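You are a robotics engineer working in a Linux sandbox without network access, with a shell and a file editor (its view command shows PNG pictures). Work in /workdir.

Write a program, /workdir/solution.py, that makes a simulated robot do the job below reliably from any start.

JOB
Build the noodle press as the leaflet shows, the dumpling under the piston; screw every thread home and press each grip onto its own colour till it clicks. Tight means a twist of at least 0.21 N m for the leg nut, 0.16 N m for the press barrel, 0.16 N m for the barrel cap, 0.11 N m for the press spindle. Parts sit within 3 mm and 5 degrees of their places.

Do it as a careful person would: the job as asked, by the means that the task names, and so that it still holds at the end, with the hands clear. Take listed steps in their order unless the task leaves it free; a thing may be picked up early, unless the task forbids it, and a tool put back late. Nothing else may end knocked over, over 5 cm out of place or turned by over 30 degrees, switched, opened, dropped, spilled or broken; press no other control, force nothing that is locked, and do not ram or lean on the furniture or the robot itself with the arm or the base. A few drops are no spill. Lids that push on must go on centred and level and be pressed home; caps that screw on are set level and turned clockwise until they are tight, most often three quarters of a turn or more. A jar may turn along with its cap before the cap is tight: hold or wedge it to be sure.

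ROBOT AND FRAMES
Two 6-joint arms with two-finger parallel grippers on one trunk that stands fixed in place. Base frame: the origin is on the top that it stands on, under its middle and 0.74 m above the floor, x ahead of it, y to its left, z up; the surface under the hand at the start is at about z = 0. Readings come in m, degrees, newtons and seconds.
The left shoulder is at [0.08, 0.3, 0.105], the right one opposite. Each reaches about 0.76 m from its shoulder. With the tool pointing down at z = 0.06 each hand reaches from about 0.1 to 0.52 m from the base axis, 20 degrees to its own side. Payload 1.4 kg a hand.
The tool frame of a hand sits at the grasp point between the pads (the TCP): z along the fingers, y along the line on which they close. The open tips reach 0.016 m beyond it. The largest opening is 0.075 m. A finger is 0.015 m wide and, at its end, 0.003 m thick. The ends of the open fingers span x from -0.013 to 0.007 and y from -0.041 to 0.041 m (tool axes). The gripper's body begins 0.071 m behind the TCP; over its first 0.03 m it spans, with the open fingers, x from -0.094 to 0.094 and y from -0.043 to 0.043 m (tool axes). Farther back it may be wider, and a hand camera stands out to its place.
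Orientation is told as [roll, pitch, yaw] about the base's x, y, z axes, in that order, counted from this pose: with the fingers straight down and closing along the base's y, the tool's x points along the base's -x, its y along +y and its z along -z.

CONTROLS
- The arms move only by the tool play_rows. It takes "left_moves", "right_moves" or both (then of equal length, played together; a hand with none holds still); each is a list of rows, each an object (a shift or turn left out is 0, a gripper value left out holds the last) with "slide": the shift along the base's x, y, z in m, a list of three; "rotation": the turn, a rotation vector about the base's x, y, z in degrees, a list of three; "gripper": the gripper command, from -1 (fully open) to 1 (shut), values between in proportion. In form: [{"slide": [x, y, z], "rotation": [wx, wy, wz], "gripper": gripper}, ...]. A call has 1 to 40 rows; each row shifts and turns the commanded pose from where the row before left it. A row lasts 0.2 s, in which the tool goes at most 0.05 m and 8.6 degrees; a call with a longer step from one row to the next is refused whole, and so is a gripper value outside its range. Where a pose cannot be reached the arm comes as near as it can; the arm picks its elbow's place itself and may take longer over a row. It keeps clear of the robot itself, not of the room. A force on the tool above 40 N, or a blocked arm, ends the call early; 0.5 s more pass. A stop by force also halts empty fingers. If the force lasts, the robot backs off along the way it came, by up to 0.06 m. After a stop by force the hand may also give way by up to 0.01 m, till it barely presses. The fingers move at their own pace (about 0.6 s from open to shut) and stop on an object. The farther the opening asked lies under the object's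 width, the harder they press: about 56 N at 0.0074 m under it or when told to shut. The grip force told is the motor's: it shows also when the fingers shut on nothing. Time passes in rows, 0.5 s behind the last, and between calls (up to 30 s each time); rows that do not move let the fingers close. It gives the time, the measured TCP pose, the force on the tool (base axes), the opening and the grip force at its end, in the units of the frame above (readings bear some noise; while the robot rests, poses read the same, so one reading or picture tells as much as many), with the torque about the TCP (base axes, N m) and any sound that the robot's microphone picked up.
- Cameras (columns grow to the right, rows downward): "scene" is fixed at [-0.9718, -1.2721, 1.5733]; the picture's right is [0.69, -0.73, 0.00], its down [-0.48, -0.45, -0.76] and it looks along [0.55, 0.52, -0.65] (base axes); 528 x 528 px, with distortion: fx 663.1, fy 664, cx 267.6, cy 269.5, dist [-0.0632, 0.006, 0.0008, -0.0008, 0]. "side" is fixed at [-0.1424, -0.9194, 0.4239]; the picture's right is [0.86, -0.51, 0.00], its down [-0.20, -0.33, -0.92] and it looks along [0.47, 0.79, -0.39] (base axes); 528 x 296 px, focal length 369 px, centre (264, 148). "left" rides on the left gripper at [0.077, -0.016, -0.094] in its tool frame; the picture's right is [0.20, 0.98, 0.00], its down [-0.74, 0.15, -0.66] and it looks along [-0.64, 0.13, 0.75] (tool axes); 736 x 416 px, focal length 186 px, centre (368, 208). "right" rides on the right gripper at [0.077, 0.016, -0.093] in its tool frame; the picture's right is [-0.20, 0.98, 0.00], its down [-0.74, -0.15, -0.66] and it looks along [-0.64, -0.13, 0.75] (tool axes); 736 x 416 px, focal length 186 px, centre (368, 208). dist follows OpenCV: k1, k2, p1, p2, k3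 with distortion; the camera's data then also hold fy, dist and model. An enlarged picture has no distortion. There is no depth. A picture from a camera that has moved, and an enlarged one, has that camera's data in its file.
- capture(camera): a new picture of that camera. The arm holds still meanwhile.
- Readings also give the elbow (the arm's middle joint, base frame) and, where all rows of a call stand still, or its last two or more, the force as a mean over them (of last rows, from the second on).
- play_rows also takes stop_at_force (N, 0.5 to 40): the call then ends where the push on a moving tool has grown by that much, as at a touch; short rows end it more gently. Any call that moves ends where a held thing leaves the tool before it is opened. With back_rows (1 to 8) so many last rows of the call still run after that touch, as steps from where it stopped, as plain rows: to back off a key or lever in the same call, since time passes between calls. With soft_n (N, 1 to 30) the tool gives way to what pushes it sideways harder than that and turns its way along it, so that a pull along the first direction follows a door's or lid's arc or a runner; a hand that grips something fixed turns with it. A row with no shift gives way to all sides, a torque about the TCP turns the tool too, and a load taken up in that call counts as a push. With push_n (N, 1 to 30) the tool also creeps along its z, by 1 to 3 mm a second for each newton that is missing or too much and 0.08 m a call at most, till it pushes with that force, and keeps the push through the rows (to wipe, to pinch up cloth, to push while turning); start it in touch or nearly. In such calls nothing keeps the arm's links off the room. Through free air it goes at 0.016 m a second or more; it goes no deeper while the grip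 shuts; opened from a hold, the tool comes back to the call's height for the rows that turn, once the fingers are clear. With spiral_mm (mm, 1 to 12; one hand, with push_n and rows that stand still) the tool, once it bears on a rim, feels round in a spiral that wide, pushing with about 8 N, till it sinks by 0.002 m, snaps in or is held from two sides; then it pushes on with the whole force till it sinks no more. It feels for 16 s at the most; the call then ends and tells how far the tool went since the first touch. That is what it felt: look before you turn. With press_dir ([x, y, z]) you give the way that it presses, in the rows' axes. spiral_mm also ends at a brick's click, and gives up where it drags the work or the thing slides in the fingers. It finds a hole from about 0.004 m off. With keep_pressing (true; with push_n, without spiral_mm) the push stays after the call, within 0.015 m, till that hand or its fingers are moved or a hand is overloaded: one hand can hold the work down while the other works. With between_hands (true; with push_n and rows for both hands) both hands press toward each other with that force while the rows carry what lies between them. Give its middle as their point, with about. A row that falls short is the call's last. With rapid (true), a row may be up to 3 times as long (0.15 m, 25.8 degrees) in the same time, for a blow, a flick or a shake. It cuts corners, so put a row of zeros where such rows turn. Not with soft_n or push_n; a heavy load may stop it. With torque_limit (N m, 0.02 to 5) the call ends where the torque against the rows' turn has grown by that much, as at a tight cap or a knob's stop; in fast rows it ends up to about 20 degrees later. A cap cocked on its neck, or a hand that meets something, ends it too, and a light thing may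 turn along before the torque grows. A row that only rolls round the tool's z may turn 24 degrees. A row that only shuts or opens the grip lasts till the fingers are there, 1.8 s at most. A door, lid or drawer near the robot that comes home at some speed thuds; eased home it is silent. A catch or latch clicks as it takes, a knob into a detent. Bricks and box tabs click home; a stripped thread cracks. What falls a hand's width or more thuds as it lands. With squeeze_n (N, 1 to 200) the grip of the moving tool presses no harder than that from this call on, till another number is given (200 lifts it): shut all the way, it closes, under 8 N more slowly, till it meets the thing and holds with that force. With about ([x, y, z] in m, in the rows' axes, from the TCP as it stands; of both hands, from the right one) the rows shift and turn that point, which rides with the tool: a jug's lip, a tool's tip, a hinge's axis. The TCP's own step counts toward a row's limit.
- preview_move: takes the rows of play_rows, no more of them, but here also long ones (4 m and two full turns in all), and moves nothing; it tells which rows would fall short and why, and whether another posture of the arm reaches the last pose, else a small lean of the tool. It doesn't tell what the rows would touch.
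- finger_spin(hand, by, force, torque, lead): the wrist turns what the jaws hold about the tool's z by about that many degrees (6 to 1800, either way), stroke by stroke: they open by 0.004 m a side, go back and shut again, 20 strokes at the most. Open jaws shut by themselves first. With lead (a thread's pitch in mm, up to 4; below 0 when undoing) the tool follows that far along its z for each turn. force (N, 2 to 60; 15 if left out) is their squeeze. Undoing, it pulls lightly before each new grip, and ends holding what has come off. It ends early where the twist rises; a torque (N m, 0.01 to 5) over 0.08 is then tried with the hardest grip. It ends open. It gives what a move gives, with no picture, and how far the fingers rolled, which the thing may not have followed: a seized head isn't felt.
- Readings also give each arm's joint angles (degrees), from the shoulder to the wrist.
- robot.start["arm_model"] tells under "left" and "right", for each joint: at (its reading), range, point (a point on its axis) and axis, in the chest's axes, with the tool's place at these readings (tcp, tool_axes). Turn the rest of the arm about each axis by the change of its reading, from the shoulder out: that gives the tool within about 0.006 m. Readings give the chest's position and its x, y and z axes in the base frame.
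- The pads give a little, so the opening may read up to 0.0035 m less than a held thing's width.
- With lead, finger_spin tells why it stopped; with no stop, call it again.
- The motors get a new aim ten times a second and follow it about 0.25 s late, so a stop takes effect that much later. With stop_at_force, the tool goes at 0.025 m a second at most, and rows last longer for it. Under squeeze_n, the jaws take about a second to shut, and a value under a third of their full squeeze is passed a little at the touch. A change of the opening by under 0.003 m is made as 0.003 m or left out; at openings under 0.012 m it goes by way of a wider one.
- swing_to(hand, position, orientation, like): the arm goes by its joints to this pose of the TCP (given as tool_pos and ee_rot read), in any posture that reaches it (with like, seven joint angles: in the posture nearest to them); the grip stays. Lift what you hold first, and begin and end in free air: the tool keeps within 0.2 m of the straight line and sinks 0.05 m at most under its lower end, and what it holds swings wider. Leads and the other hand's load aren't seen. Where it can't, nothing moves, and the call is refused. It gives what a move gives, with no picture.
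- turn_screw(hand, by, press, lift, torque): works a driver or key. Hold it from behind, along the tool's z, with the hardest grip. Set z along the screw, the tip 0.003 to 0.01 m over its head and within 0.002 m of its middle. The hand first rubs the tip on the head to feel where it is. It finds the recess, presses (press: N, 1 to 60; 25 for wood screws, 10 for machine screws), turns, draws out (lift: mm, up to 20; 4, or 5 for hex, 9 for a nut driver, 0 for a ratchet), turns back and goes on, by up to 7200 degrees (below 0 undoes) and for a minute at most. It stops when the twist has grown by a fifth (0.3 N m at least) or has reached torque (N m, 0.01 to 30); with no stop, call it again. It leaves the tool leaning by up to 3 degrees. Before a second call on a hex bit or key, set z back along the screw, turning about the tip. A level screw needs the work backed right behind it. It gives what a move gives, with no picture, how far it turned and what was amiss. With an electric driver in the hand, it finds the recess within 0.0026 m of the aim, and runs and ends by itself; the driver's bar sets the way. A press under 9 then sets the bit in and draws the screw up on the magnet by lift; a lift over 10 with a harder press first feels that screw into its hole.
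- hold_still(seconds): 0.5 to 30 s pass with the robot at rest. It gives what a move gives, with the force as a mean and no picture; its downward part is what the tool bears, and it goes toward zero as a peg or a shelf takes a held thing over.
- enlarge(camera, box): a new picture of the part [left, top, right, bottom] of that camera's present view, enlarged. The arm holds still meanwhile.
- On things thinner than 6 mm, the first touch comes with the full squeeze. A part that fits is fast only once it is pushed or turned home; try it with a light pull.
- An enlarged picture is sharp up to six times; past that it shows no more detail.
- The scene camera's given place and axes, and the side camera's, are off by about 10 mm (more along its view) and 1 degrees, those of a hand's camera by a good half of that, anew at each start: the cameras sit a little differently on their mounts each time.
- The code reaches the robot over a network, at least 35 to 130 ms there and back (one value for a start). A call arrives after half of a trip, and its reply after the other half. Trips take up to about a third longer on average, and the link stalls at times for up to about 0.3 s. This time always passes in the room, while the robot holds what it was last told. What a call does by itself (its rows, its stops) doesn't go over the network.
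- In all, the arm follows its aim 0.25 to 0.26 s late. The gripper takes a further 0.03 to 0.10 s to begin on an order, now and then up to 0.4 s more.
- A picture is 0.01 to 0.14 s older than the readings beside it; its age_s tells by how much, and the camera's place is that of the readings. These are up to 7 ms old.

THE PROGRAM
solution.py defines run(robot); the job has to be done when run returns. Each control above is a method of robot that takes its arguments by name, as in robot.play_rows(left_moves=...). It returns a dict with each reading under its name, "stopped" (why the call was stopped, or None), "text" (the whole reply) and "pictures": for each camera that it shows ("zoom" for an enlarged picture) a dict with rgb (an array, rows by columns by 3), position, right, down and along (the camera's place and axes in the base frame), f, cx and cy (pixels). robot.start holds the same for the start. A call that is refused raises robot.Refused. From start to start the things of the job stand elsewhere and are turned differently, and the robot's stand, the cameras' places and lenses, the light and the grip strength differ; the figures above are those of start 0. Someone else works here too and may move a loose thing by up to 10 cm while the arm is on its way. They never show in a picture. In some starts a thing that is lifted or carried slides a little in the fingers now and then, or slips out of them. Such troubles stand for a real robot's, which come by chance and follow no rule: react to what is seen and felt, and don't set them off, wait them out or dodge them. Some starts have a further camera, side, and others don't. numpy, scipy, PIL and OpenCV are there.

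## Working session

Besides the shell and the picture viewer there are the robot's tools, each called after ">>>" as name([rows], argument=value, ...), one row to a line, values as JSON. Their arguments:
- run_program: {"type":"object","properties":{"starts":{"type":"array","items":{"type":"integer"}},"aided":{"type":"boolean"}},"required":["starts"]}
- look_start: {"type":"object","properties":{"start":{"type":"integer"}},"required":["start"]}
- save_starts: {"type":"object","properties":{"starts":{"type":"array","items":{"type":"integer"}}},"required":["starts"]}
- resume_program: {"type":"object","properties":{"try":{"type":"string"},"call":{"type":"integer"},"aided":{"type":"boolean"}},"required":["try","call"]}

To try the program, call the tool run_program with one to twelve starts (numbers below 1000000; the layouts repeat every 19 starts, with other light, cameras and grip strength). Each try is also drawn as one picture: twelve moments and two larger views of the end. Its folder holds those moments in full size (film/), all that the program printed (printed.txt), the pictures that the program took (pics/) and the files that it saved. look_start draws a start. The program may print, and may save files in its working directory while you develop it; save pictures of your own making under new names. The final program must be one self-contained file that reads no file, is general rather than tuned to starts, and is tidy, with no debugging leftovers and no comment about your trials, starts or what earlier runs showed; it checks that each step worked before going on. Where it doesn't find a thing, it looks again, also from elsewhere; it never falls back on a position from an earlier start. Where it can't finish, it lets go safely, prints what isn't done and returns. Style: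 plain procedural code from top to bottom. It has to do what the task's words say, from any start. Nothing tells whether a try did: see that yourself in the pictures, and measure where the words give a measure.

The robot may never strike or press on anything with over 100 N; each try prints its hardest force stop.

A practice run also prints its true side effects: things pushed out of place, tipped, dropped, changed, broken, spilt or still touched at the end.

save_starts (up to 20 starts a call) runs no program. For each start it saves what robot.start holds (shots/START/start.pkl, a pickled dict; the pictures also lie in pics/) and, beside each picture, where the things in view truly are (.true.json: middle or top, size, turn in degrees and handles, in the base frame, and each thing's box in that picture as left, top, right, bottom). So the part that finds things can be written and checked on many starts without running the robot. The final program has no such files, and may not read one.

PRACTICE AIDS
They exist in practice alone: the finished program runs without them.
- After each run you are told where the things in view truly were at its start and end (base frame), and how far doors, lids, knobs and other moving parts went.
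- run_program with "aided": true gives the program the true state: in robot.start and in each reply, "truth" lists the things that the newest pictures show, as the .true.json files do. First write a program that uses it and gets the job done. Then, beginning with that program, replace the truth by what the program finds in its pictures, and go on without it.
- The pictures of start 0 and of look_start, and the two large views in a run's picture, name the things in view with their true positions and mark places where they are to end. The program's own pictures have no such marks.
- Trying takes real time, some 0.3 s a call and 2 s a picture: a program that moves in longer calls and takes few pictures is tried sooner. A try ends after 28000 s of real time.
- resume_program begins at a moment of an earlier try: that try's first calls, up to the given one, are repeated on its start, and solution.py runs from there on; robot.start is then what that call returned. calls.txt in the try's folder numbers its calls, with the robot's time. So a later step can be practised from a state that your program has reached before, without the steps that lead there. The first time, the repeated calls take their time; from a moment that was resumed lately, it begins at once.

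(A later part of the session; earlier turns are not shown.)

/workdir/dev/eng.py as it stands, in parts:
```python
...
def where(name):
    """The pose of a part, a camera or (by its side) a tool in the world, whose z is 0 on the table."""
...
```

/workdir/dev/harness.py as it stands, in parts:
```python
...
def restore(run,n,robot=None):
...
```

```bash
cd /workdir && cat src/p7_handling.py
```

```text
# ---------------------------------------------------------------- taking and setting down

OPENING = 14 * MM
SEEN = 0.45
BULK = hand_balls(0.02)[::2]
GRASPS = {  # pads' place (x, y) and heights on the part, width, directions, side tilt, dislike
    "dish": [((0, 48.5), (19,), 4, (0,), -33, 0)],
    "leg": [((0, 0), (52, 60), 14, (0,), 0, 0)],
    "plate": [((0, 0), (18.5, 21), 62, range(0, 120, 15), 0, 0), ((0, 52), (9, 11), 26, (90, 270), 0, 1)],
    "nut": [((0, 0), (10.5, 12), 27, (0,), 0, 0)],
    "die": [((0, 0), (15, 17), 54, (0,), 0, 0)],
    "barrel": [((0, 0), (36, 48, 62, 72), 55, (0,), 0, 0)],
    "dumpling": [((0, 0), (22, 28.5), 42, (0,), 0, -0.3)],
    "piston": [((0, 0), (25, 27), 16, (0,), 0, 0)],
    "cap": [((0, 0), (22, 24), 31, (0,), 0, 0), ((0, 0), (10,), 62, (0,), 0, 0.3)],
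    "spindle": [((0, 0), (56,), 16, (0, 180), 0, 0)],
}
GIRTHS = {  # the heights and widths at which a part that is tipped over can be held from any side
    "leg": ((52, 14), (62, 14), (34, 14), (12, 14), (86, 8)), "nut": ((9, 27), (6, 27)), "die": ((7.5, 54),),
    "barrel": ((48, 55), (64, 55), (32, 55)), "dumpling": ((18, 42),), "piston": ((5, 48), (22, 16)),
    "cap": ((6.5, 62), (20, 31)), "spindle": ((28, 12), (14, 12), (42, 12)),
    "red grip": ((17, 20.6), (10, 20.6)), "green grip": ((17, 20.6), (10, 20.6))}
LENGTHS = {"nut": 14, "red grip": 28, "green grip": 28}


def grasps_of(entries):
    """The tool's poses in the part's frame, the widths between the pads, and how little each is liked."""
    tools, widths, dislikes = [], [], []
    tilts = np.arange(-30, 80, 7.5)
    for place, heights, width, yaws, side_tilt, dislike in entries:
        for rank, height in enumerate(heights):
            for yaw in yaws:
                tools.append(pose(np.array([*place, height]) * MM) @ spin(2, yaw * DEG) @ spin(0, side_tilt * DEG)
                             @ spin(1, -tilts * DEG) @ DOWNWARD @ pose(-PAD))
                widths.append(np.full(len(tilts), width * MM))
                dislikes.append(dislike + 0.3 * rank + np.abs(tilts) / 60)
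    return np.concatenate(tools), np.concatenate(widths), np.concatenate(dislikes)


def grasps_all_round(name):
    """The same for a part that is tipped over."""
    tools, widths, dislikes = [], [], []
    tilts = np.arange(-180, 180, 7.5)
    for shy in (0, 2.5, 5):
        hand = raised(shy * MM) @ DOWNWARD @ pose(-PAD)
        for rank, (height, width) in enumerate(GIRTHS[kind_of(name)]):
            for yaw in (90, 270) if name == "spindle" else (0,):
                tools.append(raised(height * MM) @ spin(2, yaw * DEG) @ spin(1, -tilts * DEG) @ hand)
                widths.append(np.full(len(tilts), width * MM))
                dislikes.append(0.2 * rank + shy / 8 + np.abs(tilts - 60) / 120)
        if kind_of(name) in LENGTHS:
            tools.append(raised(LENGTHS[kind_of(name)] / 2 * MM) @ spin(0, np.array([90, -90]) * DEG) @ hand)
            widths.append(np.full(2, LENGTHS[kind_of(name)] * MM))
            dislikes.append(np.full(2, 0.6 + shy / 8))
    return np.concatenate(tools), np.concatenate(widths), np.concatenate(dislikes)


def likenesses(name):
    """The turns that leave a part as it was."""
    turns = spin(2, np.arange(0, 360, 360 / (shape_of(name)["repeats"] or 24)) * DEG)
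    return np.concatenate([turns, turns @ raised(36 * MM) @ DOWNWARD]) if name == "dumpling" else turns


def height_over_table(tools, balls):
    return (tools[..., 2, :3] @ balls[:, :3].T + tools[..., 2, 3:] - balls[:, 3]).min(axis=-1)


def strain(side, tools):
    """How awkward tool poses are for an arm; infinite where it can't take them."""
    joints = joints_for(side, tools, roughly=True)
    room, reach = joint_room(joints), length(tools[..., :2, 3] - ROOT[side][:2])
    cost = np.exp(-np.maximum(room, 0) / (8 * DEG)) + 0.25 * joints[..., 5] ** 2 + 0.8 * joints[..., 4] ** 2
    cost += (np.maximum(np.abs(joints[..., 2] - 7 * DEG) - 45 * DEG, 0) / (20 * DEG)) ** 2
    cost += (np.maximum(reach - 0.35, 0) / 0.12) ** 2
    return np.where((room > 1.5 * DEG) & (height_over_table(tools, BULK) > -3 * MM), cost, np.inf)


def drawn_back(tools, distance):
    return tools @ raised(-distance)


def back_off_distance(name, grasp):
    """How far the open hand has to go back along its fingers to be clear of the part."""
    return np.clip(0.028 - apply(inverse(grasp), parts[name]["corners"])[:, 2].min(), 0.035, 0.07)


def path_cost(side, tools):
    """The strain of the worst of the poses along the first axis."""
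    return strain(side, tools).max(axis=0)


def open_gap(width):
    return np.clip(width + OPENING, 24 * MM, WIDEST)


def release_gap(name, width):
    """The barrel leaves the fingers little room to open."""
    return min(width + {"dumpling": 2, "piston": 4.5}.get(name, 11) * MM, WIDEST)


def lift_of(name):
    return 0.04 if belief["parent"][name] else 0.025


def pick_poses(name, tools):
    return np.array([tools, drawn_back(tools, 0.025), drawn_back(tools, 0.05), raised(lift_of(name)) @ tools])


def place_poses(tools, frames, rise, sweep):
    """The tool where it sets a part down, as it then draws back or turns the part, and where it came from."""
    after = [frames @ spin(2, -share * sweep) @ inverse(frames) @ tools if sweep else drawn_back(tools, 0.04 * share)
             for share in (0.5, 1)]
    return np.array([tools, *after, raised(rise) @ tools])


def screening(side, paths):
    """What each path (the poses along the first axis) costs because the spindle's other pin blocks the camera's view."""
    if "spindle" not in rig["done"]:
        return 0.0
    sight = apply(paths, np.linspace(belief["value"][side + " camera"][:3, 3], 2 * PAD, 15)[:10])
    pins = apply(where("spindle"), [(x * MM, 0, 0.075) for x in PIN_X.values()])
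    return 1.5 * (length(sight[..., None, :] - pins) < 0.022).any(axis=(0, 2, 3))


def crowding(side, paths, gap, skip=()):
    """What each path costs for lack of room; infinite where the arm would touch."""
    room = clearance(side, joints_for(side, paths), gap, skip=[OTHER[side], *skip])
    cost = np.exp(-room.min(axis=0) / (1.5 * MM)) + np.exp(-room[-1] / (8 * MM)) + screening(side, paths)
    return np.where(room.min(axis=0) > 0.7 * MM, cost, np.inf)


def plan_move(name, goals, rise, sweep=0.0, sides=SIDES):
    """The cheapest arm and grasp, as a tool pose in the part's frame, that takes the part to one of the goals."""
    upright = lean(where(name) @ likenesses(name)).min() < 25 * DEG and lean(goals).min() < 25 * DEG
    all_round = kind_of(name) in GIRTHS and not (upright and kind_of(name) in GRASPS)
    grasps, widths, dislikes = grasps_all_round(name) if all_round else grasps_of(GRASPS[kind_of(name)])
    dislikes += rig["unrest"] * chance.random(len(dislikes))
    turned_grasps = likenesses(name)[None] @ grasps[:, None]
    picks = pick_poses(name, where(name) @ turned_grasps)
    places = place_poses(goals[None] @ grasps[:, None], goals[None], rise, sweep)
    best = {"cost": np.inf}
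    for side in sides:
        pick_costs, place_costs = 0.5 * path_cost(side, picks), path_cost(side, places)
        pick_costs += rig["unrest"] * (chance.random(pick_costs.shape[1]) + chance.random())
        bounds = pick_costs.min(axis=1) + place_costs.min(axis=1) + dislikes
        for number in np.argsort(bounds):
            if not bounds[number] < best["cost"] - 0.3:
                break
            gap, ways = open_gap(widths[number]), np.argsort(place_costs[number])[:12]
            pick_costs[number] += crowding(side, picks[:3, number], gap)
            if pick_costs[number].min() == np.inf:
                continue
            cramped = crowding(side, places[:, number, ways], release_gap(name, widths[number]), [name])
            place_cost = (place_costs[number, ways] + cramped).min()
            costs = pick_costs[number] + place_cost + dislikes[number]
            for way in np.argsort(costs):
                if costs[way] < best["cost"] and permitted(side, picks[2::-1, number, way], gap + 4 * MM):
                    best = {"side": side, "grasp": turned_grasps[number, way], "width": widths[number], "gap": gap,
                            "cost": costs[way], "placing": place_cost + dislikes[number]}
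    return best if best["cost"] < np.inf else None


def crooked_grasps(side, name, straight, gap):
    """Bends these grasps a little, round by round, to find room for the hand; tells the best with what they are worth."""
    limits = np.array([5 * MM, 0, 2 * MM, 28 * DEG, 4 * DEG, 28 * DEG])
    skews = chance.uniform(-1, 1, (len(straight), 6))
    for _ in range(3):
        grasps = straight @ pose(PAD) @ nudge(skews * limits) @ pose(-PAD)
        paths = pick_poses(name, where(name) @ grasps)[:3]
        kept = np.flatnonzero(path_cost(side, paths) < np.inf)[:800]
        if not len(kept):
            return
        room = clearance(side, joints_for(side, paths[:, kept]), gap, skip=[OTHER[side]]).min(axis=0)
        worth = np.minimum(room / MM, 2.5) - 0.7 * length(skews[kept]) ** 2
        yield worth.max(), grasps[kept[worth.argmax()]]
        chosen = np.repeat(kept[np.argsort(-worth)[:20]], 20)
        straight, skews = straight[chosen], np.clip(skews[chosen] + 0.25 * chance.normal(size=(len(chosen), 6)), -1, 1)


def plan_rescue(name):
    """Any grasp at all that gets hold of an awkwardly lying part."""
    grasps, widths, _ = grasps_all_round(name) if kind_of(name) in GIRTHS else grasps_of(GRASPS[kind_of(name)])
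    plans = []
    for side in SIDES:
        for width in np.unique(widths):
            straight = chance.choice(likenesses(name), 12000) @ chance.choice(grasps[widths == width], 12000)
            gap = min(width + chance.uniform(6, 12) * MM, WIDEST)
            plans += [{"side": side, "grasp": grasp, "width": width, "gap": gap, "cost": chance.random() * rig["unrest"] - worth,
                       "crooked": True} for worth, grasp in crooked_grasps(side, name, straight, gap) if worth > -4]
    for plan in sorted(plans, key=lambda one: one["cost"]):
        if permitted(plan["side"], pick_poses(name, where(name) @ plan["grasp"])[2::-1], plan["gap"] + 4 * MM):
            return plan
    raise Trouble("no grasp was found")


def settle(side, tool, near=0.5 * MM):
    """Brings the tool to a true pose close by, making up for the joints' friction."""
    for _ in range(3):
        miss = twist_of(inverse(where(side)) @ tool)
        if length(miss[:3]) < near and length(miss[3:]) < near / 0.08:
            return
        play(side, joints_for(side, tool), 0.5)


def inspect(side, *names, around=None):
    """Fits the named parts, and others that show, in a close-up; tells how well the named ones matched."""
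    picture = close_up(side, np.vstack([corners_of(name) for name in names]) if around is None else around, 1.5)
    matches = track_all(picture, dict.fromkeys(names)) if picture else {}
    return [matches.get(name) or 0.0 for name in names]


def fresh_view(first, name):
    """Takes the first arm's camera, or else the other's, to a fresh view of the part; tells which, if any."""
    points = apply(where(name), np.vstack(parts[name]["edges"])[::3, :3])
    steep = (68, 90) if belief["parent"][name] == "barrel" and name != "cap" else (25, 85)
    nearest = 0.11 + max(rig["floor"] - middle_of(name)[2], 0)
    for side, farthest in ((first, nearest + 0.11), (first, nearest + 0.2), (OTHER[first], nearest + 0.2)):
        park(OTHER[side])
        choices = np.vstack([viewpoints(side, middle_of(name), (nearest, farthest), steep) for _ in range(2)])
        choices = choices[np.argsort(length(choices - arms[side]["joints"]))[:50]]
        eyes = (true_chain(side, choices)[:, 6] @ belief["value"][side + " camera"])[:, :3, 3]
        shown = np.array([np.mean(~hidden_by_parts(eye, points)) for eye in eyes])
        for index in np.argsort(-shown / (1 + 0.15 * length(choices - arms[side]["joints"])))[:3]:
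            if travel(side, choices[index]):
                return side
    return None


def look_from_elsewhere(side, name):
    """Tells how well the part matches in a fresh view."""
    side = fresh_view(side, name)
    return inspect(side, belief["parent"][name] or name, name, around=corners_of(name))[1] if side else 0.0


def confirm(side, name):
    """Makes sure that a part which the hand has let go of shows where it is believed to be."""
    if inspect(side, belief["parent"][name] or name, name, around=corners_of(name))[1] > SEEN:
        return
    withdraw(side)
    for slack in (1, 3):
        doubt(name, slack * spread(1, 1, 1.5, 2))
        if look_from_elsewhere(side, name) > SEEN:
            return
    lose(name)
    raise Trouble("it is not where it was put")


def wrong_way_round(side, name):
    """Whether a close-up shows that the part lies the other way round; the belief then follows."""
    picture = close_up(side, corners_of(name), 1.9) if name != "dumpling" else None
    if picture is None:
        return False
    scores = []
    for _ in range(2):
        result = fit_loosely(name, picture, spread(2.5, 2.5, 2, 2)) or {"match": 0, "extent": 0}
        edges = result["extent"] * max(result["match"] - 0.35, 0)
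        scores.append(pin_colours(picture, where(name)) if name == "spindle" else edges)
        turn_round(name)
    if scores[1] < (scores[0] + 0.35 if name == "spindle" else 1.07 * scores[0] + 1):
        return False
    turn_round(name)
    loosen(name, spread(2.5, 2.5, 2, 2))
    track(name, picture)
    return True


def grip_part(side, name, plan):
    """Shuts the hand on the part; on the dumpling so lightly that it keeps no dent."""
    squeeze, squash, slack = (4.5, 6, 6) if name == "dumpling" else (200, 1.5, 4)
    set_gap(side, 0, squeeze_n=squeeze)
    if name == "dumpling":
        order("hold_still", seconds=0.5)
    if abs(arms[side]["gap"] - plan["width"] + squash * MM) > slack * MM:
        doubt(name, spread(3, 1, 1, 3))
        raise Trouble("the fingers did not close on it")
    doubt(name, np.array([0.5 * MM, 2 * MM, 0.5 * MM, 1.5 * DEG, 1 * DEG, 2 * DEG]), plan["grasp"] @ pose(PAD))
    rig["last rest"][name] = belief["parent"][name], belief["value"][name]
    attach(name, side)
    least_gap = max(0.35 * plan["width"], min(arms[side]["gap"] - 4.5 * MM, 0.75 * arms[side]["gap"]))
    arms[side].update({"held width": plan["width"], "least gap": least_gap, "knocks": 0})


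def note_squared(side, name, grasp):
    """Takes in that the pads have centred the part between them, and have squared it up if its sides are flat."""
    flat = (0.25 if kind_of(name) == "leg" else 1.5) * DEG
    if name not in ("dish", "dumpling"):
        constrain(name, side, inverse(grasp), np.array([0.1, 0.3 * MM, 0.1, flat, 1, flat]), grasp @ pose(PAD))


def play_in_hand(name):
    """By how many mm a part may slide along itself in the hand and still look much the same."""
    return 2.5 if kind_of(name) == "leg" else 0.25


def shows_in_hand(side, name, match):
    """Whether the part shows in the hand; after a poor match it is looked for where it may have slid or swung to."""
    for _ in range(2):
        if match > SEEN - 0.1:
            return True
        loosen(name, np.array([8 * MM, 1 * MM, 8 * MM, 2 * DEG, 25 * DEG, 2 * DEG]))
        match = inspect(side, name)[0]
    return match > SEEN


def check_held(side, name, match):
    if not shows_in_hand(side, name, match):
        raise Trouble("it does not show in the hand")


def approach(name, plan):
    """Brings the open hand before the part and makes sure that the part is still there."""
    side, grasp = plan["side"], plan["grasp"]
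    back = back_off_distance(name, grasp)
    park(OTHER[side])
    set_gap(side, plan["gap"], squeeze_n=200)
    while back > 0.02 and strain(side, drawn_back(where(name) @ grasp, back)) == np.inf:
        back -= 0.005
    if not travel(side, joints_for(side, drawn_back(where(name) @ grasp, back))):
        raise Trouble("the way to it is blocked")
    look_round(side, LOOSE_PARTS)
    eye = where(side + " camera")[:3, 3]
    if name in parts and inspect(side, name)[0] < 0.4 and hidden_by_parts(eye, corners_of(name), [name]).mean() < 0.6:
        lose(name)
    if name not in parts or length(miss_of(side, drawn_back(where(name) @ grasp, back))[:3]) > 0.02:
        raise Trouble("it is no longer where it was")
    if (name in rig["last seen"] or "grip" in name) and wrong_way_round(side, name):
        raise Trouble("it lies the other way round")
    path = pick_poses(name, where(name) @ grasp)[2::-1]
    room = clearance(side, joints_for(side, path), plan["gap"], skip=[name, OTHER[side]]).min()
    if room < (-5 if "crooked" in plan else -1.5) * MM:
        raise Trouble("something is in the hand's way")
    if not permitted(side, path, plan["gap"]):
        raise Trouble("the hand would come too near the robot's body")
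    settle(side, drawn_back(where(name) @ grasp, back), 1.5 * MM)


def holds_fast(side):
    """Pulls lightly, and tells whether the held part has caught in its thread."""
    heights = []
    for _ in range(3):
        slide_to(side, raised(2.5 * MM) @ where(side), 0.1, touch=True)
        heights.append(where(side)[2, 3])
    if heights[-1] - heights[0] > 3 * MM:
        return False
    slide_to(side, raised(-1 * MM) @ where(side), 0.1, touch=True)
    return True


def comes_free(side, name):
    """Whether the part that has just been gripped can be lifted; the hand lets go of one that is fast in its thread."""
    holder, rest = rig["last rest"][name]
    if kind_of(name) not in ("nut", "cap", "spindle") or holder not in rig["done"] or not holds_fast(side):
        return True
    let_go(side, name, holder)
    believe(name, raised(rest[2, 3]) @ spin(2, heading(rest)), spread(0.3, 2, 0.3, 3), holder)
    return False


def take(name, plan):
    """Picks the part up as planned."""
    side, grasp, lift = plan["side"], plan["grasp"], lift_of(name)
    approach(name, plan)
    if slide_to(side, drawn_back(where(name) @ grasp, 0.008), 0.4) or length(arms[side]["force"]) > 18:
        raise Trouble("the hand met something")
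    inspect(side, name)
    slide_to(side, where(name) @ grasp, 0.2)
    settle(side, where(name) @ grasp, 0.8 * MM)
    grip_part(side, name, plan)
    if not comes_free(side, name):
        raise Trouble("it is fast in its thread already")
    inspect(side, name)
    lifted = raised(lift) @ where(side)
    upward = "crooked" not in plan and permitted(side, lifted[None], arms[side]["gap"])
    slide_to(side, lifted if upward else raised(3 * MM) @ drawn_back(where(side), 0.045), 0.3)
    if "crooked" in plan:
        loosen(name, spread(2, 2, 10, 10))
    else:
        doubt(name, spread(0.3, play_in_hand(name), 0.7, 0.7))
        note_squared(side, name, grasp)
    check_held(side, name, inspect(side, name)[0])


def reachable_goals(side, name, goals, rise, sweep=0.0):
    """The numbers of the goals to which the held part can be taken, the handiest first."""
    places = place_poses(tool_for(name, goals), goals, rise, sweep)
    costs = path_cost(side, places) + screening(side, places) + rig["unrest"] * chance.random(len(goals))
    ways = np.argsort(costs)[:24]
    room = clearance(side, joints_for(side, places[:, ways]), arms[side]["gap"] + 0.006).min(axis=0)
    costs = np.where(room > -1.5 * MM, costs[ways] + np.exp(-room.clip(-0.01) / (1.5 * MM)), np.inf)
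    return ways[np.argsort(costs)[:np.isfinite(costs).sum()]]


def hover(side, name, goals, rise, sweep=0.0):
    """Carries the held part to that height over the best of the goals and tells which."""
    for way in reachable_goals(side, name, goals, rise, sweep)[:3]:
        if travel(side, joints_for(side, raised(rise) @ tool_for(name, goals[way]))):
            doubt(name, spread(0.2, play_in_hand(name), 0.5, 0.5))
            return way
    raise Trouble("its place can't be reached with this grasp")


def tool_for(name, frame):
    """The tool's pose that puts the held part at this one."""
    return frame @ inverse(belief["value"][name])


def miss_of(name, frame):
    """What the part lacks of being at this pose, along and about the pose's axes."""
    return twist_of(inverse(frame) @ where(name))


def let_go(side, name, holder):
    """Opens the hand; the part stays with the holder, or on the table."""
    attach(name, holder)
    set_gap(side, release_gap(name, arms[side]["held width"]))


def draw_back(side, back=0.04):
    """Takes the hand back along its fingers, and on till it has room."""
    while back > 0.005 and strain(side, drawn_back(where(side), back)) == np.inf:
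        back -= 0.005
    slide_to(side, drawn_back(where(side), back), 0.5)
    get_clear(side)


def lower(side, name, frame):
    """Lowers the held part till it is at that pose or sits on something, or till the camera is about to."""
    for _ in range(12):
        above = (where(name) - frame)[2, 3]
        step = min(above + 1.2 * MM, 4.5 * MM)
        if height_over_table(where(side), CAMERA_BALLS) < step - 2 * MM:
            return
        slide_to(side, raised(-step) @ where(side), 0.1, touch=True)
        if above < 3.3 * MM or above - (where(name) - frame)[2, 3] < 0.3 * step:
            return


def withdraw(side):
    """Takes a hand away from whatever it is near."""
    if held_by(side):
        for _ in range(4):
            if room_at(side, arms[side]["joints"][None])[0] < 4 * MM:
                slide_to(side, raised(0.015) @ where(side), 0.3)
        get_clear(side)
    elif room_at(side, arms[side]["joints"][None])[0] < 0.7 * TRAVEL_ROOM or arms[side]["grip"] > 2:
        set_gap(side, min(arms[side]["gap"] + 0.012, WIDEST))
        draw_back(side)


def free_places(name, sides):
    """Bare places for the part, no nearer to the table's ends than things have stood; the handiest for these arms first."""
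    cells = np.stack(np.meshgrid(np.arange(0.06, 0.44, 0.02), np.arange(*rig["table span"], 0.02), 0), axis=-1).reshape(-1, 3)
    room = np.min([distance_to(model, apply(inverse(where(other)), cells + 0.005 * UP))
                   for other, model in parts.items() if other != name], axis=0)
    room = np.minimum(room, length(cells - where("base")[:3, 3]) - 0.125) - parts[name]["radius"]
    on_mat = (length(cells[:, None] - rig["mat"]) < parts[name]["radius"] + 0.012).sum(axis=1) > 2
    reaches = np.array([length((cells - ROOT[side])[:, :2]) for side in sides])
    costs = np.square(np.maximum(reaches - 0.26, 0.2 - reaches).clip(0) / 0.12).sum(axis=0) + 2 * np.exp(-room / 0.025)
    costs += chance.uniform(0, 0.3, len(cells))
    usable = np.flatnonzero((room > 0.015) & ~on_mat)
    return cells[usable[np.argsort(costs[usable])]]


def come_to_rest(name, frame):
    """The pose in which a part comes to lie that is let go on the table at this one."""
    rests = spin(0, np.array(TIPS[kind_of(name)]) * DEG)[:, None] @ likenesses(name)
    top = max(rests[..., 2, :3].reshape(-1, 3) @ frame[:3, :3].T, key=lambda direction: direction[2])
    rocked = Rotation.align_vectors(UP, top)[0].as_matrix() @ frame[:3, :3]
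    return pose(apply(frame, parts[name]["middle"]) * [1, 1, 0]) @ on_table(name, pose(axes=rocked))


def set_down(side, name, frames):
    """Sets the held part down on the table at the best of these poses."""
    if not len(reachable_goals(side, name, frames, 0.02)):
        frames = raised(5 * MM) @ frames
    frame = frames[hover(side, name, frames, 0.02)]
    inspect(side, name)
    slide_to(side, tool_for(name, raised(5 * MM) @ frame), 0.3)
    lower(side, name, frame)
    let_go(side, name, None)
    draw_back(side)
    believe(name, come_to_rest(name, where(name)), FIXED)
    loosen(name, spread(2.5, 0.3, 0.3, 3))
    confirm(side, name)


def put_aside(side, name):
    """Sets the held part down on a bare place: in a way that it can rest if the hand allows that, else as it is held."""
    places = pose(free_places(name, [side])[:24:4])[:, None]
    rests = np.concatenate([frame @ likenesses(name) for _, frame in resting_poses(name, True)])
    as_held = spin(2, np.arange(0, 360, 15) * DEG) @ on_table(name, pose(axes=where(name)[:3, :3]))
    for poses, height in ((rests, 0), (rests, 6), (as_held, 0), (as_held, 6), (rests, 20), (as_held, 20), (as_held, 50)):
        frames = (raised(height * MM) @ places @ poses).reshape(-1, 4, 4)
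        if len(reachable_goals(side, name, frames, 0.02)):
            break
    set_down(side, name, frames)
```

```bash
cd /workdir && cat > /tmp/flip3.py <<'E'
from harness import *
import time
restore('106_start146',864); eng.permitted=lambda *a: True
for n in parts: print(n, where(n)[:3,3].round(3))
E
PYTHONPATH=dev:$PYTHONPATH timeout 550 python /tmp/flip3.py; grep -n "nut" src/p2_shapes.py
```

```text
pole [ 0.002  0.004 -0.004]
mount 1 [ 0.061  0.304 -0.002]
mount 2 [ 0.052 -0.3   -0.002]
leaflet [0.56  0.22  0.001]
rack [ 0.461 -0.029 -0.003]
plate [0.404 0.205 0.084]
red grip [0.283 0.123 0.01 ]
nut 2 [0.336 0.163 0.094]
nut 3 [0.186 0.253 0.   ]
piston [ 0.274 -0.081  0.   ]
die [ 0.19   0.112 -0.   ]
spindle [ 0.435 -0.106  0.007]
leg 1 [0.402 0.284 0.014]
leg 2 [0.336 0.163 0.013]
leg 3 [0.475 0.166 0.014]
barrel [0.494 0.613 0.   ]
dish [0.404 0.204 0.012]
dumpling [0.309 0.584 0.   ]
cap [ 0.186 -0.285  0.   ]
green grip [ 0.256 -0.18   0.01 ]
base [0.404 0.204 0.   ]
nut 1 [0.402 0.284 0.094]
110:    "nut": shape(
```

```bash
cd /workdir && cat src/p8_fitting.py src/p9_screwing.py
```

```text
# ---------------------------------------------------------------- putting parts in

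ENTRIES = {
    # heights over the seat in mm at which the part meets its mouth and at which the hand has taken it far enough,
    # the radius of the fit (below 0 if the part has the hole), and the tilt in degrees with which it is worked in
    "dish": (3.5, 0, 40, 0),
    "leg": (22, 0, 9.9, 15),
    "plate": (25.6, 0, -4.75, 0),
    "nut": (15.6, 7, -4, 12),
    "die": (7, 0, 27, 6),
    "barrel": (7, 5.6, -31, 6),
    "dumpling": (75, 56, 21, 0),
    "piston": (39, 2, 24, 7),
    "cap": (10, 8, -28, 6),
    "spindle": (21, 18, 6, 0),
    "red grip": (17.7, 4, -3.8, 12),
    "green grip": (17.7, 4, -3.8, 12),
}


def move_part(side, name, frames, pace=0.5, touch=False):
    """Takes the held part through these poses."""
    return play(side, joints_for(side, tool_for(name, frames)), pace, touch=touch)


def tipped(name, mouth, azimuth, shift, height, share=1.0):
    """The part over its mouth, tipped toward the azimuth, its lowest point that far past the wall and that high."""
    radius, tilt = ENTRIES[kind_of(name)][2:]
    toe = pose([abs(radius) * MM, 0, 0])
    return (mouth @ spin(2, azimuth) @ pose([np.sign(radius) * shift, 0, height]) @ toe @ spin(1, share * tilt * DEG)
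            @ inverse(toe) @ spin(2, -azimuth))


def tip_in(side, name, mouth, azimuth, firmness):
    """Dips one edge of the part past the rim, slides it against the wall and stands the part up."""
    radius, tilt = ENTRIES[kind_of(name)][2:]
    aside, dip = min(3.5, 0.5 * abs(radius)) * MM, (min(2.2, abs(radius) * tilt * DEG) + firmness - 1) * MM
    for height in (7 * MM, 2.5 * MM):
        move_part(side, name, tipped(name, mouth, azimuth, -aside, height))
    settle(side, tool_for(name, tipped(name, mouth, azimuth, -aside, 2.5 * MM)), 1 * MM)
    move_part(side, name, tipped(name, mouth, azimuth, -aside, -dip))
    move_part(side, name, tipped(name, mouth, azimuth, firmness * 5 * MM, -dip), 0.08, touch=True)
    upright = [tipped(name, mouth, azimuth, firmness * 4.5 * MM, -dip - (1 - share) * 2 * MM, share) for share in (0.5, 0)]
    move_part(side, name, np.array([*upright, mouth @ raised(-5 * MM)]), 0.3 / firmness, touch=True)


def tipping_ways(side, name, mouth):
    """The azimuths toward which the part can be tipped, the easiest first; a grip must not push the spindle loose."""
    azimuths = np.arange(45, 405, 90 if kind_of(name) == "leg" else 30) * DEG
    if "grip" in name:
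        pushes = -(mouth @ spin(2, azimuths))[:, :3, 0]
        azimuths = azimuths[np.cross((mouth - where("spindle"))[:3, 3], pushes)[:, 2] < 0.012]
    frames = [[tipped(name, mouth, azimuth, shift * MM, -2 * MM) for azimuth in azimuths] for shift in (-4, 6)]
    tools = tool_for(name, np.array(frames))
    costs = path_cost(side, tools)
    room = clearance(side, joints_for(side, tools[0]), arms[side]["gap"])
    return [azimuths[index] for index in np.argsort(costs) if costs[index] < np.inf and room[index] > -0.5 * MM]


def work_down(side, name, frame):
    """Lowers a part that has entered, and rocks a leg or the plate where it jams on the way."""
    lower(side, name, frame)
    for _ in range(3 * (kind_of(name) in ("leg", "plate"))):
        jammed = 2 * MM < miss_of(name, frame)[2] < (ENTRIES[kind_of(name)][0] - 4) * MM
        if not jammed or height_over_table(where(side), CAMERA_BALLS) < 4 * MM:
            return
        angles = np.linspace(0, 4 * np.pi, 25)[1:]
        sway = np.c_[np.cos(angles), np.sin(angles), -angles / 8, np.sin(angles), np.cos(angles), np.sin(angles / 2)]
        move_part(side, name, where(name) @ nudge(sway * spread(2, 2, 1.5, 1)), 0.25, touch=True)
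        lower(side, name, frame)


def slack_of(name):
    """How far off its seat's axis a part may seem to be when it has gone in."""
    return {"dish": 3.5, "dumpling": 4, "piston": 2}.get(name, 1.4) * MM


def aim_at(side, name, mouth, attempt, felt):
    """Where to try the mouth this time; pictures err most along the line of sight, which the rim's felt height shows."""
    sight = mouth[:3, 3] - where(side + " camera")[:3, 3]
    sight /= length(sight)
    unsure = min(attempt, 4) / 4
    deeper = felt * sight[2] / max(sight[2] ** 2, 0.25) * chance.uniform(1 - unsure, 1)
    deeper += chance.normal() * unsure * 0.6 * MM / max(abs(sight[2]), 0.28)
    aside = chance.normal(size=6) * unsure * spread(0.5, 0, 0, min(1.5, 0.04 / parts[name]["girth"]))
    return pose(deeper * sight) @ mouth @ nudge(aside)


def push_in(side, name, mouth):
    """Centres the part over the mouth and lowers it straight; a level hand, as on a grip, gives way the most."""
    move_part(side, name, mouth @ raised(5 * MM))
    settle(side, tool_for(name, mouth @ raised(2 * MM)), 0.7 * MM)
    move_part(side, name, mouth @ raised((-8 if "grip" in name else -4.5) * MM), 0.05, touch=True)
    if name == "spindle":
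        move_part(side, name, mouth @ raised(-4 * MM) @ spin(2, -np.array([5, 10, 15, 20]) * DEG), 0.5, touch=True)


def enter(side, name, holder, seat):
    """Works the held part into the mouth over its seat, as far as the hand can take it; tells whether it went in."""
    height, enough, _, tilt = ENTRIES[kind_of(name)]
    shallow = height - enough < 3.2
    by_turns = shallow or "grip" in name
    felt = 0.0
    for attempt in range(8):
        mouth = aim_at(side, name, where(holder) @ seat @ raised(height * MM), attempt, felt)
        if strain(side, tool_for(name, mouth @ raised(-5 * MM))) == np.inf:
            break
        ways = tipping_ways(side, name, mouth) if tilt and not (by_turns and attempt % 2 == 0) else []
        if ways:
            firmness = 1 + 0.25 * (attempt % 3 + (attempt > 2)) * (kind_of(name) in ("leg", "nut"))
            tip_in(side, name, mouth, ways[attempt // (1 + by_turns) % min(len(ways), 4)], firmness)
        else:
            push_in(side, name, mouth)
        doubt("base", spread(0.4, 0, 0, 0.2))
        for needed in (2.5 * MM, 0.8 * MM):
            if miss_of(name, mouth)[2] < -needed and not shallow or "grip" in name:
                work_down(side, name, where(holder) @ seat @ raised(enough * MM))
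                miss = miss_of(name, mouth)
                if miss[2] < -6.5 * MM and length(miss[:2]) < (4.5 if kind_of(name) == "nut" else 8) * MM:
                    return True
            look_at_fit(side, name, holder, seat)
            mouth = where(holder) @ seat @ raised(height * MM)
            miss = miss_of(name, mouth)
            centred = length(miss[:2]) < slack_of(name) * (1 + attempt / 6)
            if centred and name != "spindle" and miss[2] < (0 if shallow else -min(6, 0.45 * (height - enough))) * MM:
                return True
            if shallow or not centred or miss[2] > -0.8 * MM:
                break
        if shallow and length(miss[:2]) < 4 * MM and holds_fast(side):
            return True
        felt = np.clip(miss[2] + 0.4 * MM, -2 * MM, 2 * MM)
        slide_to(side, raised(8 * MM - miss_of(name, mouth)[2]) @ where(side), 0.2)
        look_at_fit(side, name, holder, seat)
    slide_to(side, raised(0.025) @ where(side), 0.2)
    return False


def look_at_fit(side, name, holder, seat):
    around = np.vstack([corners_of(name), apply(where(holder) @ seat, parts[name]["corners"])])
    matches = inspect(side, holder, name, around=around)
    if rig["base astray"] and matches[0] < SEEN:
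        raise Trouble("the base is no longer where it was")
    check_held(side, name, matches[1])


# ---------------------------------------------------------------- screwing

THREADS = {  # the pitch in mm, and the grasps for turning
    "nut": (1.25, [((0, 0), (12,), 27, (0,), 0, 0)]),
    "barrel": (2, [((0, 0), (36,), 55, (0,), 0, 0)]),
    "cap": (2, [((0, 0), (3,), 62, (0,), 0, 0)]),
    "spindle": (4, [((x, 0), (55.5,), 16.5, (0, 180), tilt, abs(tilt) / 45 + abs(x) / 40)
                    for x in (0, -17, 17) for tilt in (-42, -32, -22, -12, 0, 12, 22, 32, 42)]),
}
TIGHT = 0.5  # N m: more than any of the threads needs, by more than the joints' friction adds to the reading
STROKE_STEP = 5 * DEG
NIP = 3 * DEG
OVER_DUMPLING = 0.046


def pitch_of(name):
    """How far the part sinks as it is turned by one radian."""
    return THREADS[kind_of(name)][0] * MM / (2 * np.pi)


def sweeps_of(free):
    """How far clockwise a stroke can go from each step of a full turn, given at which steps the hand is free."""
    sweeps, count = np.zeros(free.shape), free.shape[-1]
    for index in range(2 * count - 1, -1, -1):
        sweeps[..., index % count] = free[..., index % count] * (sweeps[..., (index + 1) % count] + STROKE_STEP)
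    return sweeps - STROKE_STEP


def joints_round(side, name, grasps, rise=0.0):
    frames = where(name) @ raised(rise) @ spin(2, -np.arange(0, 2 * np.pi, STROKE_STEP))
    return joints_for(side, frames @ grasps[..., None, :, :])


def free_sweeps(side, name, grasp, gap):
    joints = joints_round(side, name, grasp)
    return sweeps_of((joint_room(joints) > 4 * DEG) & (clearance(side, joints, gap, skip=[name, OTHER[side]]) > 0))


def plan_stroke(side, name, rise=0.0):
    """The grasp, in the part's frame, from which the hand can turn the part farthest, and could lift it by the rise."""
    grasps, widths, dislikes = grasps_of(THREADS[kind_of(name)][1])
    starts = slice(1 if parts[name]["repeats"] else None)
    if name == "spindle":
        balls = moved_balls(grasps, np.vstack([hand_balls(widths[0] + more) for more in (5 * MM, OPENING)]))
        rooms = distance_to(parts[name], balls[..., :3].reshape(-1, 3)).reshape(len(grasps), -1) - balls[..., 3]
        dislikes = dislikes + 9 * (rooms.min(axis=1) < 0.4 * MM)
    reached, lifted = (joint_room(joints_round(side, name, grasps, height)) > 4 * DEG for height in (0.0, rise))
    bounds = (sweeps_of(reached) * lifted)[:, starts].max(axis=1) - 0.3 * dislikes
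    best = {"worth": -np.inf}
    for number in np.argsort(-bounds)[:12]:
        if bounds[number] > best["worth"]:
            sweeps = (free_sweeps(side, name, grasps[number], open_gap(widths[number])) * lifted[number])[starts]
            plan = {"grasp": spin(2, -sweeps.argmax() * STROKE_STEP) @ grasps[number], "width": widths[number],
                    "sweep": sweeps.max(), "worth": sweeps.max() - 0.3 * dislikes[number]}
            best = max(best, plan, key=lambda one: one["worth"])
    return best


def turning_pace(grasp):
    """A tilted hand takes the whole arm round with it, and would stray from the part's axis in a hurry."""
    return np.interp(180 - lean(grasp) / DEG, (15, 25, 45), (2.4, 1.3, 0.7))


def wind(side, name, angle, pace, lead=0.0, **options):
    """Turns the part on clockwise, the motors being ahead by the lead; tells how far it went and what stopped it."""
    frame, tool, joints = where(name), where(side), arms[side]["joints"]
    angles = lead + np.linspace(0, angle, 3 + int(abs(angle) / STROKE_STEP))[1:]
    tools = frame @ raised(-angles * pitch_of(name)) @ spin(2, -angles) @ inverse(frame) @ tool
    stopped = play(side, joints_for(side, tools), pace, touch=True, **options)
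    if arms[side]["gap"] < 10 * MM:
        lose(name)
        raise Trouble("the fingers did not close on it")
    rough = (joints - arms[side]["joints"])[[0, 5]].sum()
    done = rough - heading(spin(2, rough) @ where(side) @ inverse(tool))
    if belief["parent"][name] != side:
        belief["value"][name] = belief["value"][name] @ raised(-done * pitch_of(name)) @ spin(2, -done)
        doubt(name, spread(0.05, 0.3, 0.1, 4))
    return done, stopped


def swing_back(side, name, plan):
    """Opens the hand and takes it to the stroke's start: round the part if that way is free."""
    here, gap, start = inverse(where(name)) @ where(side), open_gap(plan["width"]), where(name) @ plan["grasp"]
    sense = np.sign(plan["sweep"])
    angle = sense * ((sense * heading(plan["grasp"] @ inverse(here)) + 60 * DEG) % (2 * np.pi) - 60 * DEG)
    shares = np.linspace(0, 1, 3 + int(abs(angle) / STROKE_STEP))[1:]
    joints = joints_for(side, where(name) @ spin(2, shares * angle) @ between(here, spin(2, -angle) @ plan["grasp"], shares))
    smooth = np.abs(np.diff(joints, axis=0)).max() < 25 * DEG
    near = length(apply(here, PAD) - apply(plan["grasp"], PAD)) < 0.03
    if smooth and near and clearance(side, joints, gap)[len(joints) // 8:].min() > -0.5 * MM:
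        tilting = abs(lean(here) - lean(plan["grasp"])) > 10 * DEG
        stopped = play(side, joints, 0.7 if tilting else turning_pace(plan["grasp"]), gap=gap, squeeze_n=200)
    else:
        set_gap(side, max(gap, arms[side]["gap"]), squeeze_n=200)
        get_clear(side)
        set_gap(side, gap)
        stopped = not come_to(side, start)
    miss = miss_of(side, start)
    if not stopped and (abs(miss[2]) > 1.5 * MM or length(miss[:2]) > 3 * MM):
        settle(side, start, 1.5 * MM)
    if stopped or length(miss_of(side, start)[:3]) > 7 * MM:
        raise Trouble("the hand could not get round it")


def twist_on(side, name):
    """The torque with which the hand turns the part clockwise about its own axis."""
    return (arms[side]["torque"] + np.cross((where(side) - where(name))[:3, 3], arms[side]["force"]))[2]


def tighten(side, name, sweep, twist=TIGHT):
    """Turns the seated part on in small steps, with the hardest grip; tells whether the twist was reached."""
    set_gap(side, 0, squeeze_n=200)
    lead = 0.0
    for _ in range(min(round(sweep / NIP), 20)):
        done, stopped = wind(side, name, NIP, 0.3, lead)
        lead += NIP - done
        if stopped or twist_on(side, name) > twist:
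            return not stopped
    return False


def note_coaxial(name, holder, seat):
    """Takes in that the part is on its seat's axis, at whatever height and turn."""
    here = inverse(where(holder) @ seat) @ where(name)
    constrain(name, holder, seat @ raised(here[2, 3]) @ spin(2, heading(here)), spread(0.3, 100, 0.5, 100))


def height_in_thread(side, name, holder, seat):
    """Looks at the part and tells how far it is above its seat."""
    confirm(side, name)
    miss = miss_of(name, where(holder) @ seat)
    if length(miss[:2]) > 2.5 * MM or lean(inverse(where(holder) @ seat) @ where(name)) > 4 * DEG:
        raise Trouble("it does not sit in its thread")
    note_coaxial(name, holder, seat)
    return miss[2]


def screw_home(side, name, holder, seat):
    """Turns a part that sits in its thread, stroke by stroke, till it is seated and tight."""
    if plan_stroke(OTHER[side], name)["worth"] > 1.3 * max(plan_stroke(side, name)["worth"], 0) + 15 * DEG:
        withdraw(side)
        side = OTHER[side]
    park(OTHER[side])
    travel_left = ENTRIES[kind_of(name)][1] * MM / pitch_of(name) + 4 * np.pi
    stopped = None
    for stroke in range(60):
        if stroke % 2 == 0 or stopped or name == "spindle":
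            height = height_in_thread(side, name, holder, seat)
        plan = plan_stroke(side, name)
        if plan["worth"] < 5 * DEG or travel_left < 0:
            break
        swing_back(side, name, plan)
        if stopped and height < 2.5 * MM:
            if tighten(side, name, plan["sweep"]):
                withdraw(side)
                return
            stopped, travel_left = None, travel_left - np.pi
            continue
        squeeze = np.clip(0.54 / plan["width"], 9, 20)
        gently = name == "spindle" and height < plan["sweep"] * pitch_of(name) + 0.9 * MM
        pace = 0.6 if gently else turning_pace(plan["grasp"])
        done, stopped = wind(side, name, plan["sweep"], pace, gap=0, squeeze_n=squeeze, torque_limit=0.13)
        travel_left -= max(done, np.pi / 3)
        if stopped:
            doubt("base", spread(2, 0, 0, 2) * (name == "spindle"))
            set_gap(side, open_gap(plan["width"]), squeeze_n=200)
    raise Trouble("it did not come tight")


def screw_off(name, holder, seat):
    """Turns the barrel out of its thread and lifts it over the dumpling; tells the arm.

    It may sink back once it is free, so the last of the way is counted and not judged by its height.
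    """
    side = max(SIDES, key=lambda one: plan_stroke(one, name, OVER_DUMPLING)["worth"])
    park(OTHER[side])
    for _ in range(25):
        plan = plan_stroke(side, name, OVER_DUMPLING)
        if plan["worth"] < 5 * DEG:
            break
        plan.update({"grasp": spin(2, -plan["sweep"]) @ plan["grasp"], "sweep": -plan["sweep"]})
        swing_back(side, name, plan)
        height = height_in_thread(side, name, holder, seat)
        if rig["unscrewed"] > 4.3 * MM:
            height = max(height, rig["unscrewed"])
        done, _ = wind(side, name, plan["sweep"], 0.7, gap=0, squeeze_n=200, torque_limit=0.2 if height > 1.2 * MM else 2)
        rig["unscrewed"] = height - done * pitch_of(name)
        if rig["unscrewed"] > 6.8 * MM:
            grip_part(side, name, plan)
            slide_to(side, raised(OVER_DUMPLING - 5 * MM) @ where(side), 0.15)
            doubt(name, spread(0.5, 1.5, 1, 1))
            check_held(side, name, inspect(side, name)[0])
            return side
    raise Trouble("it does not come off")
```

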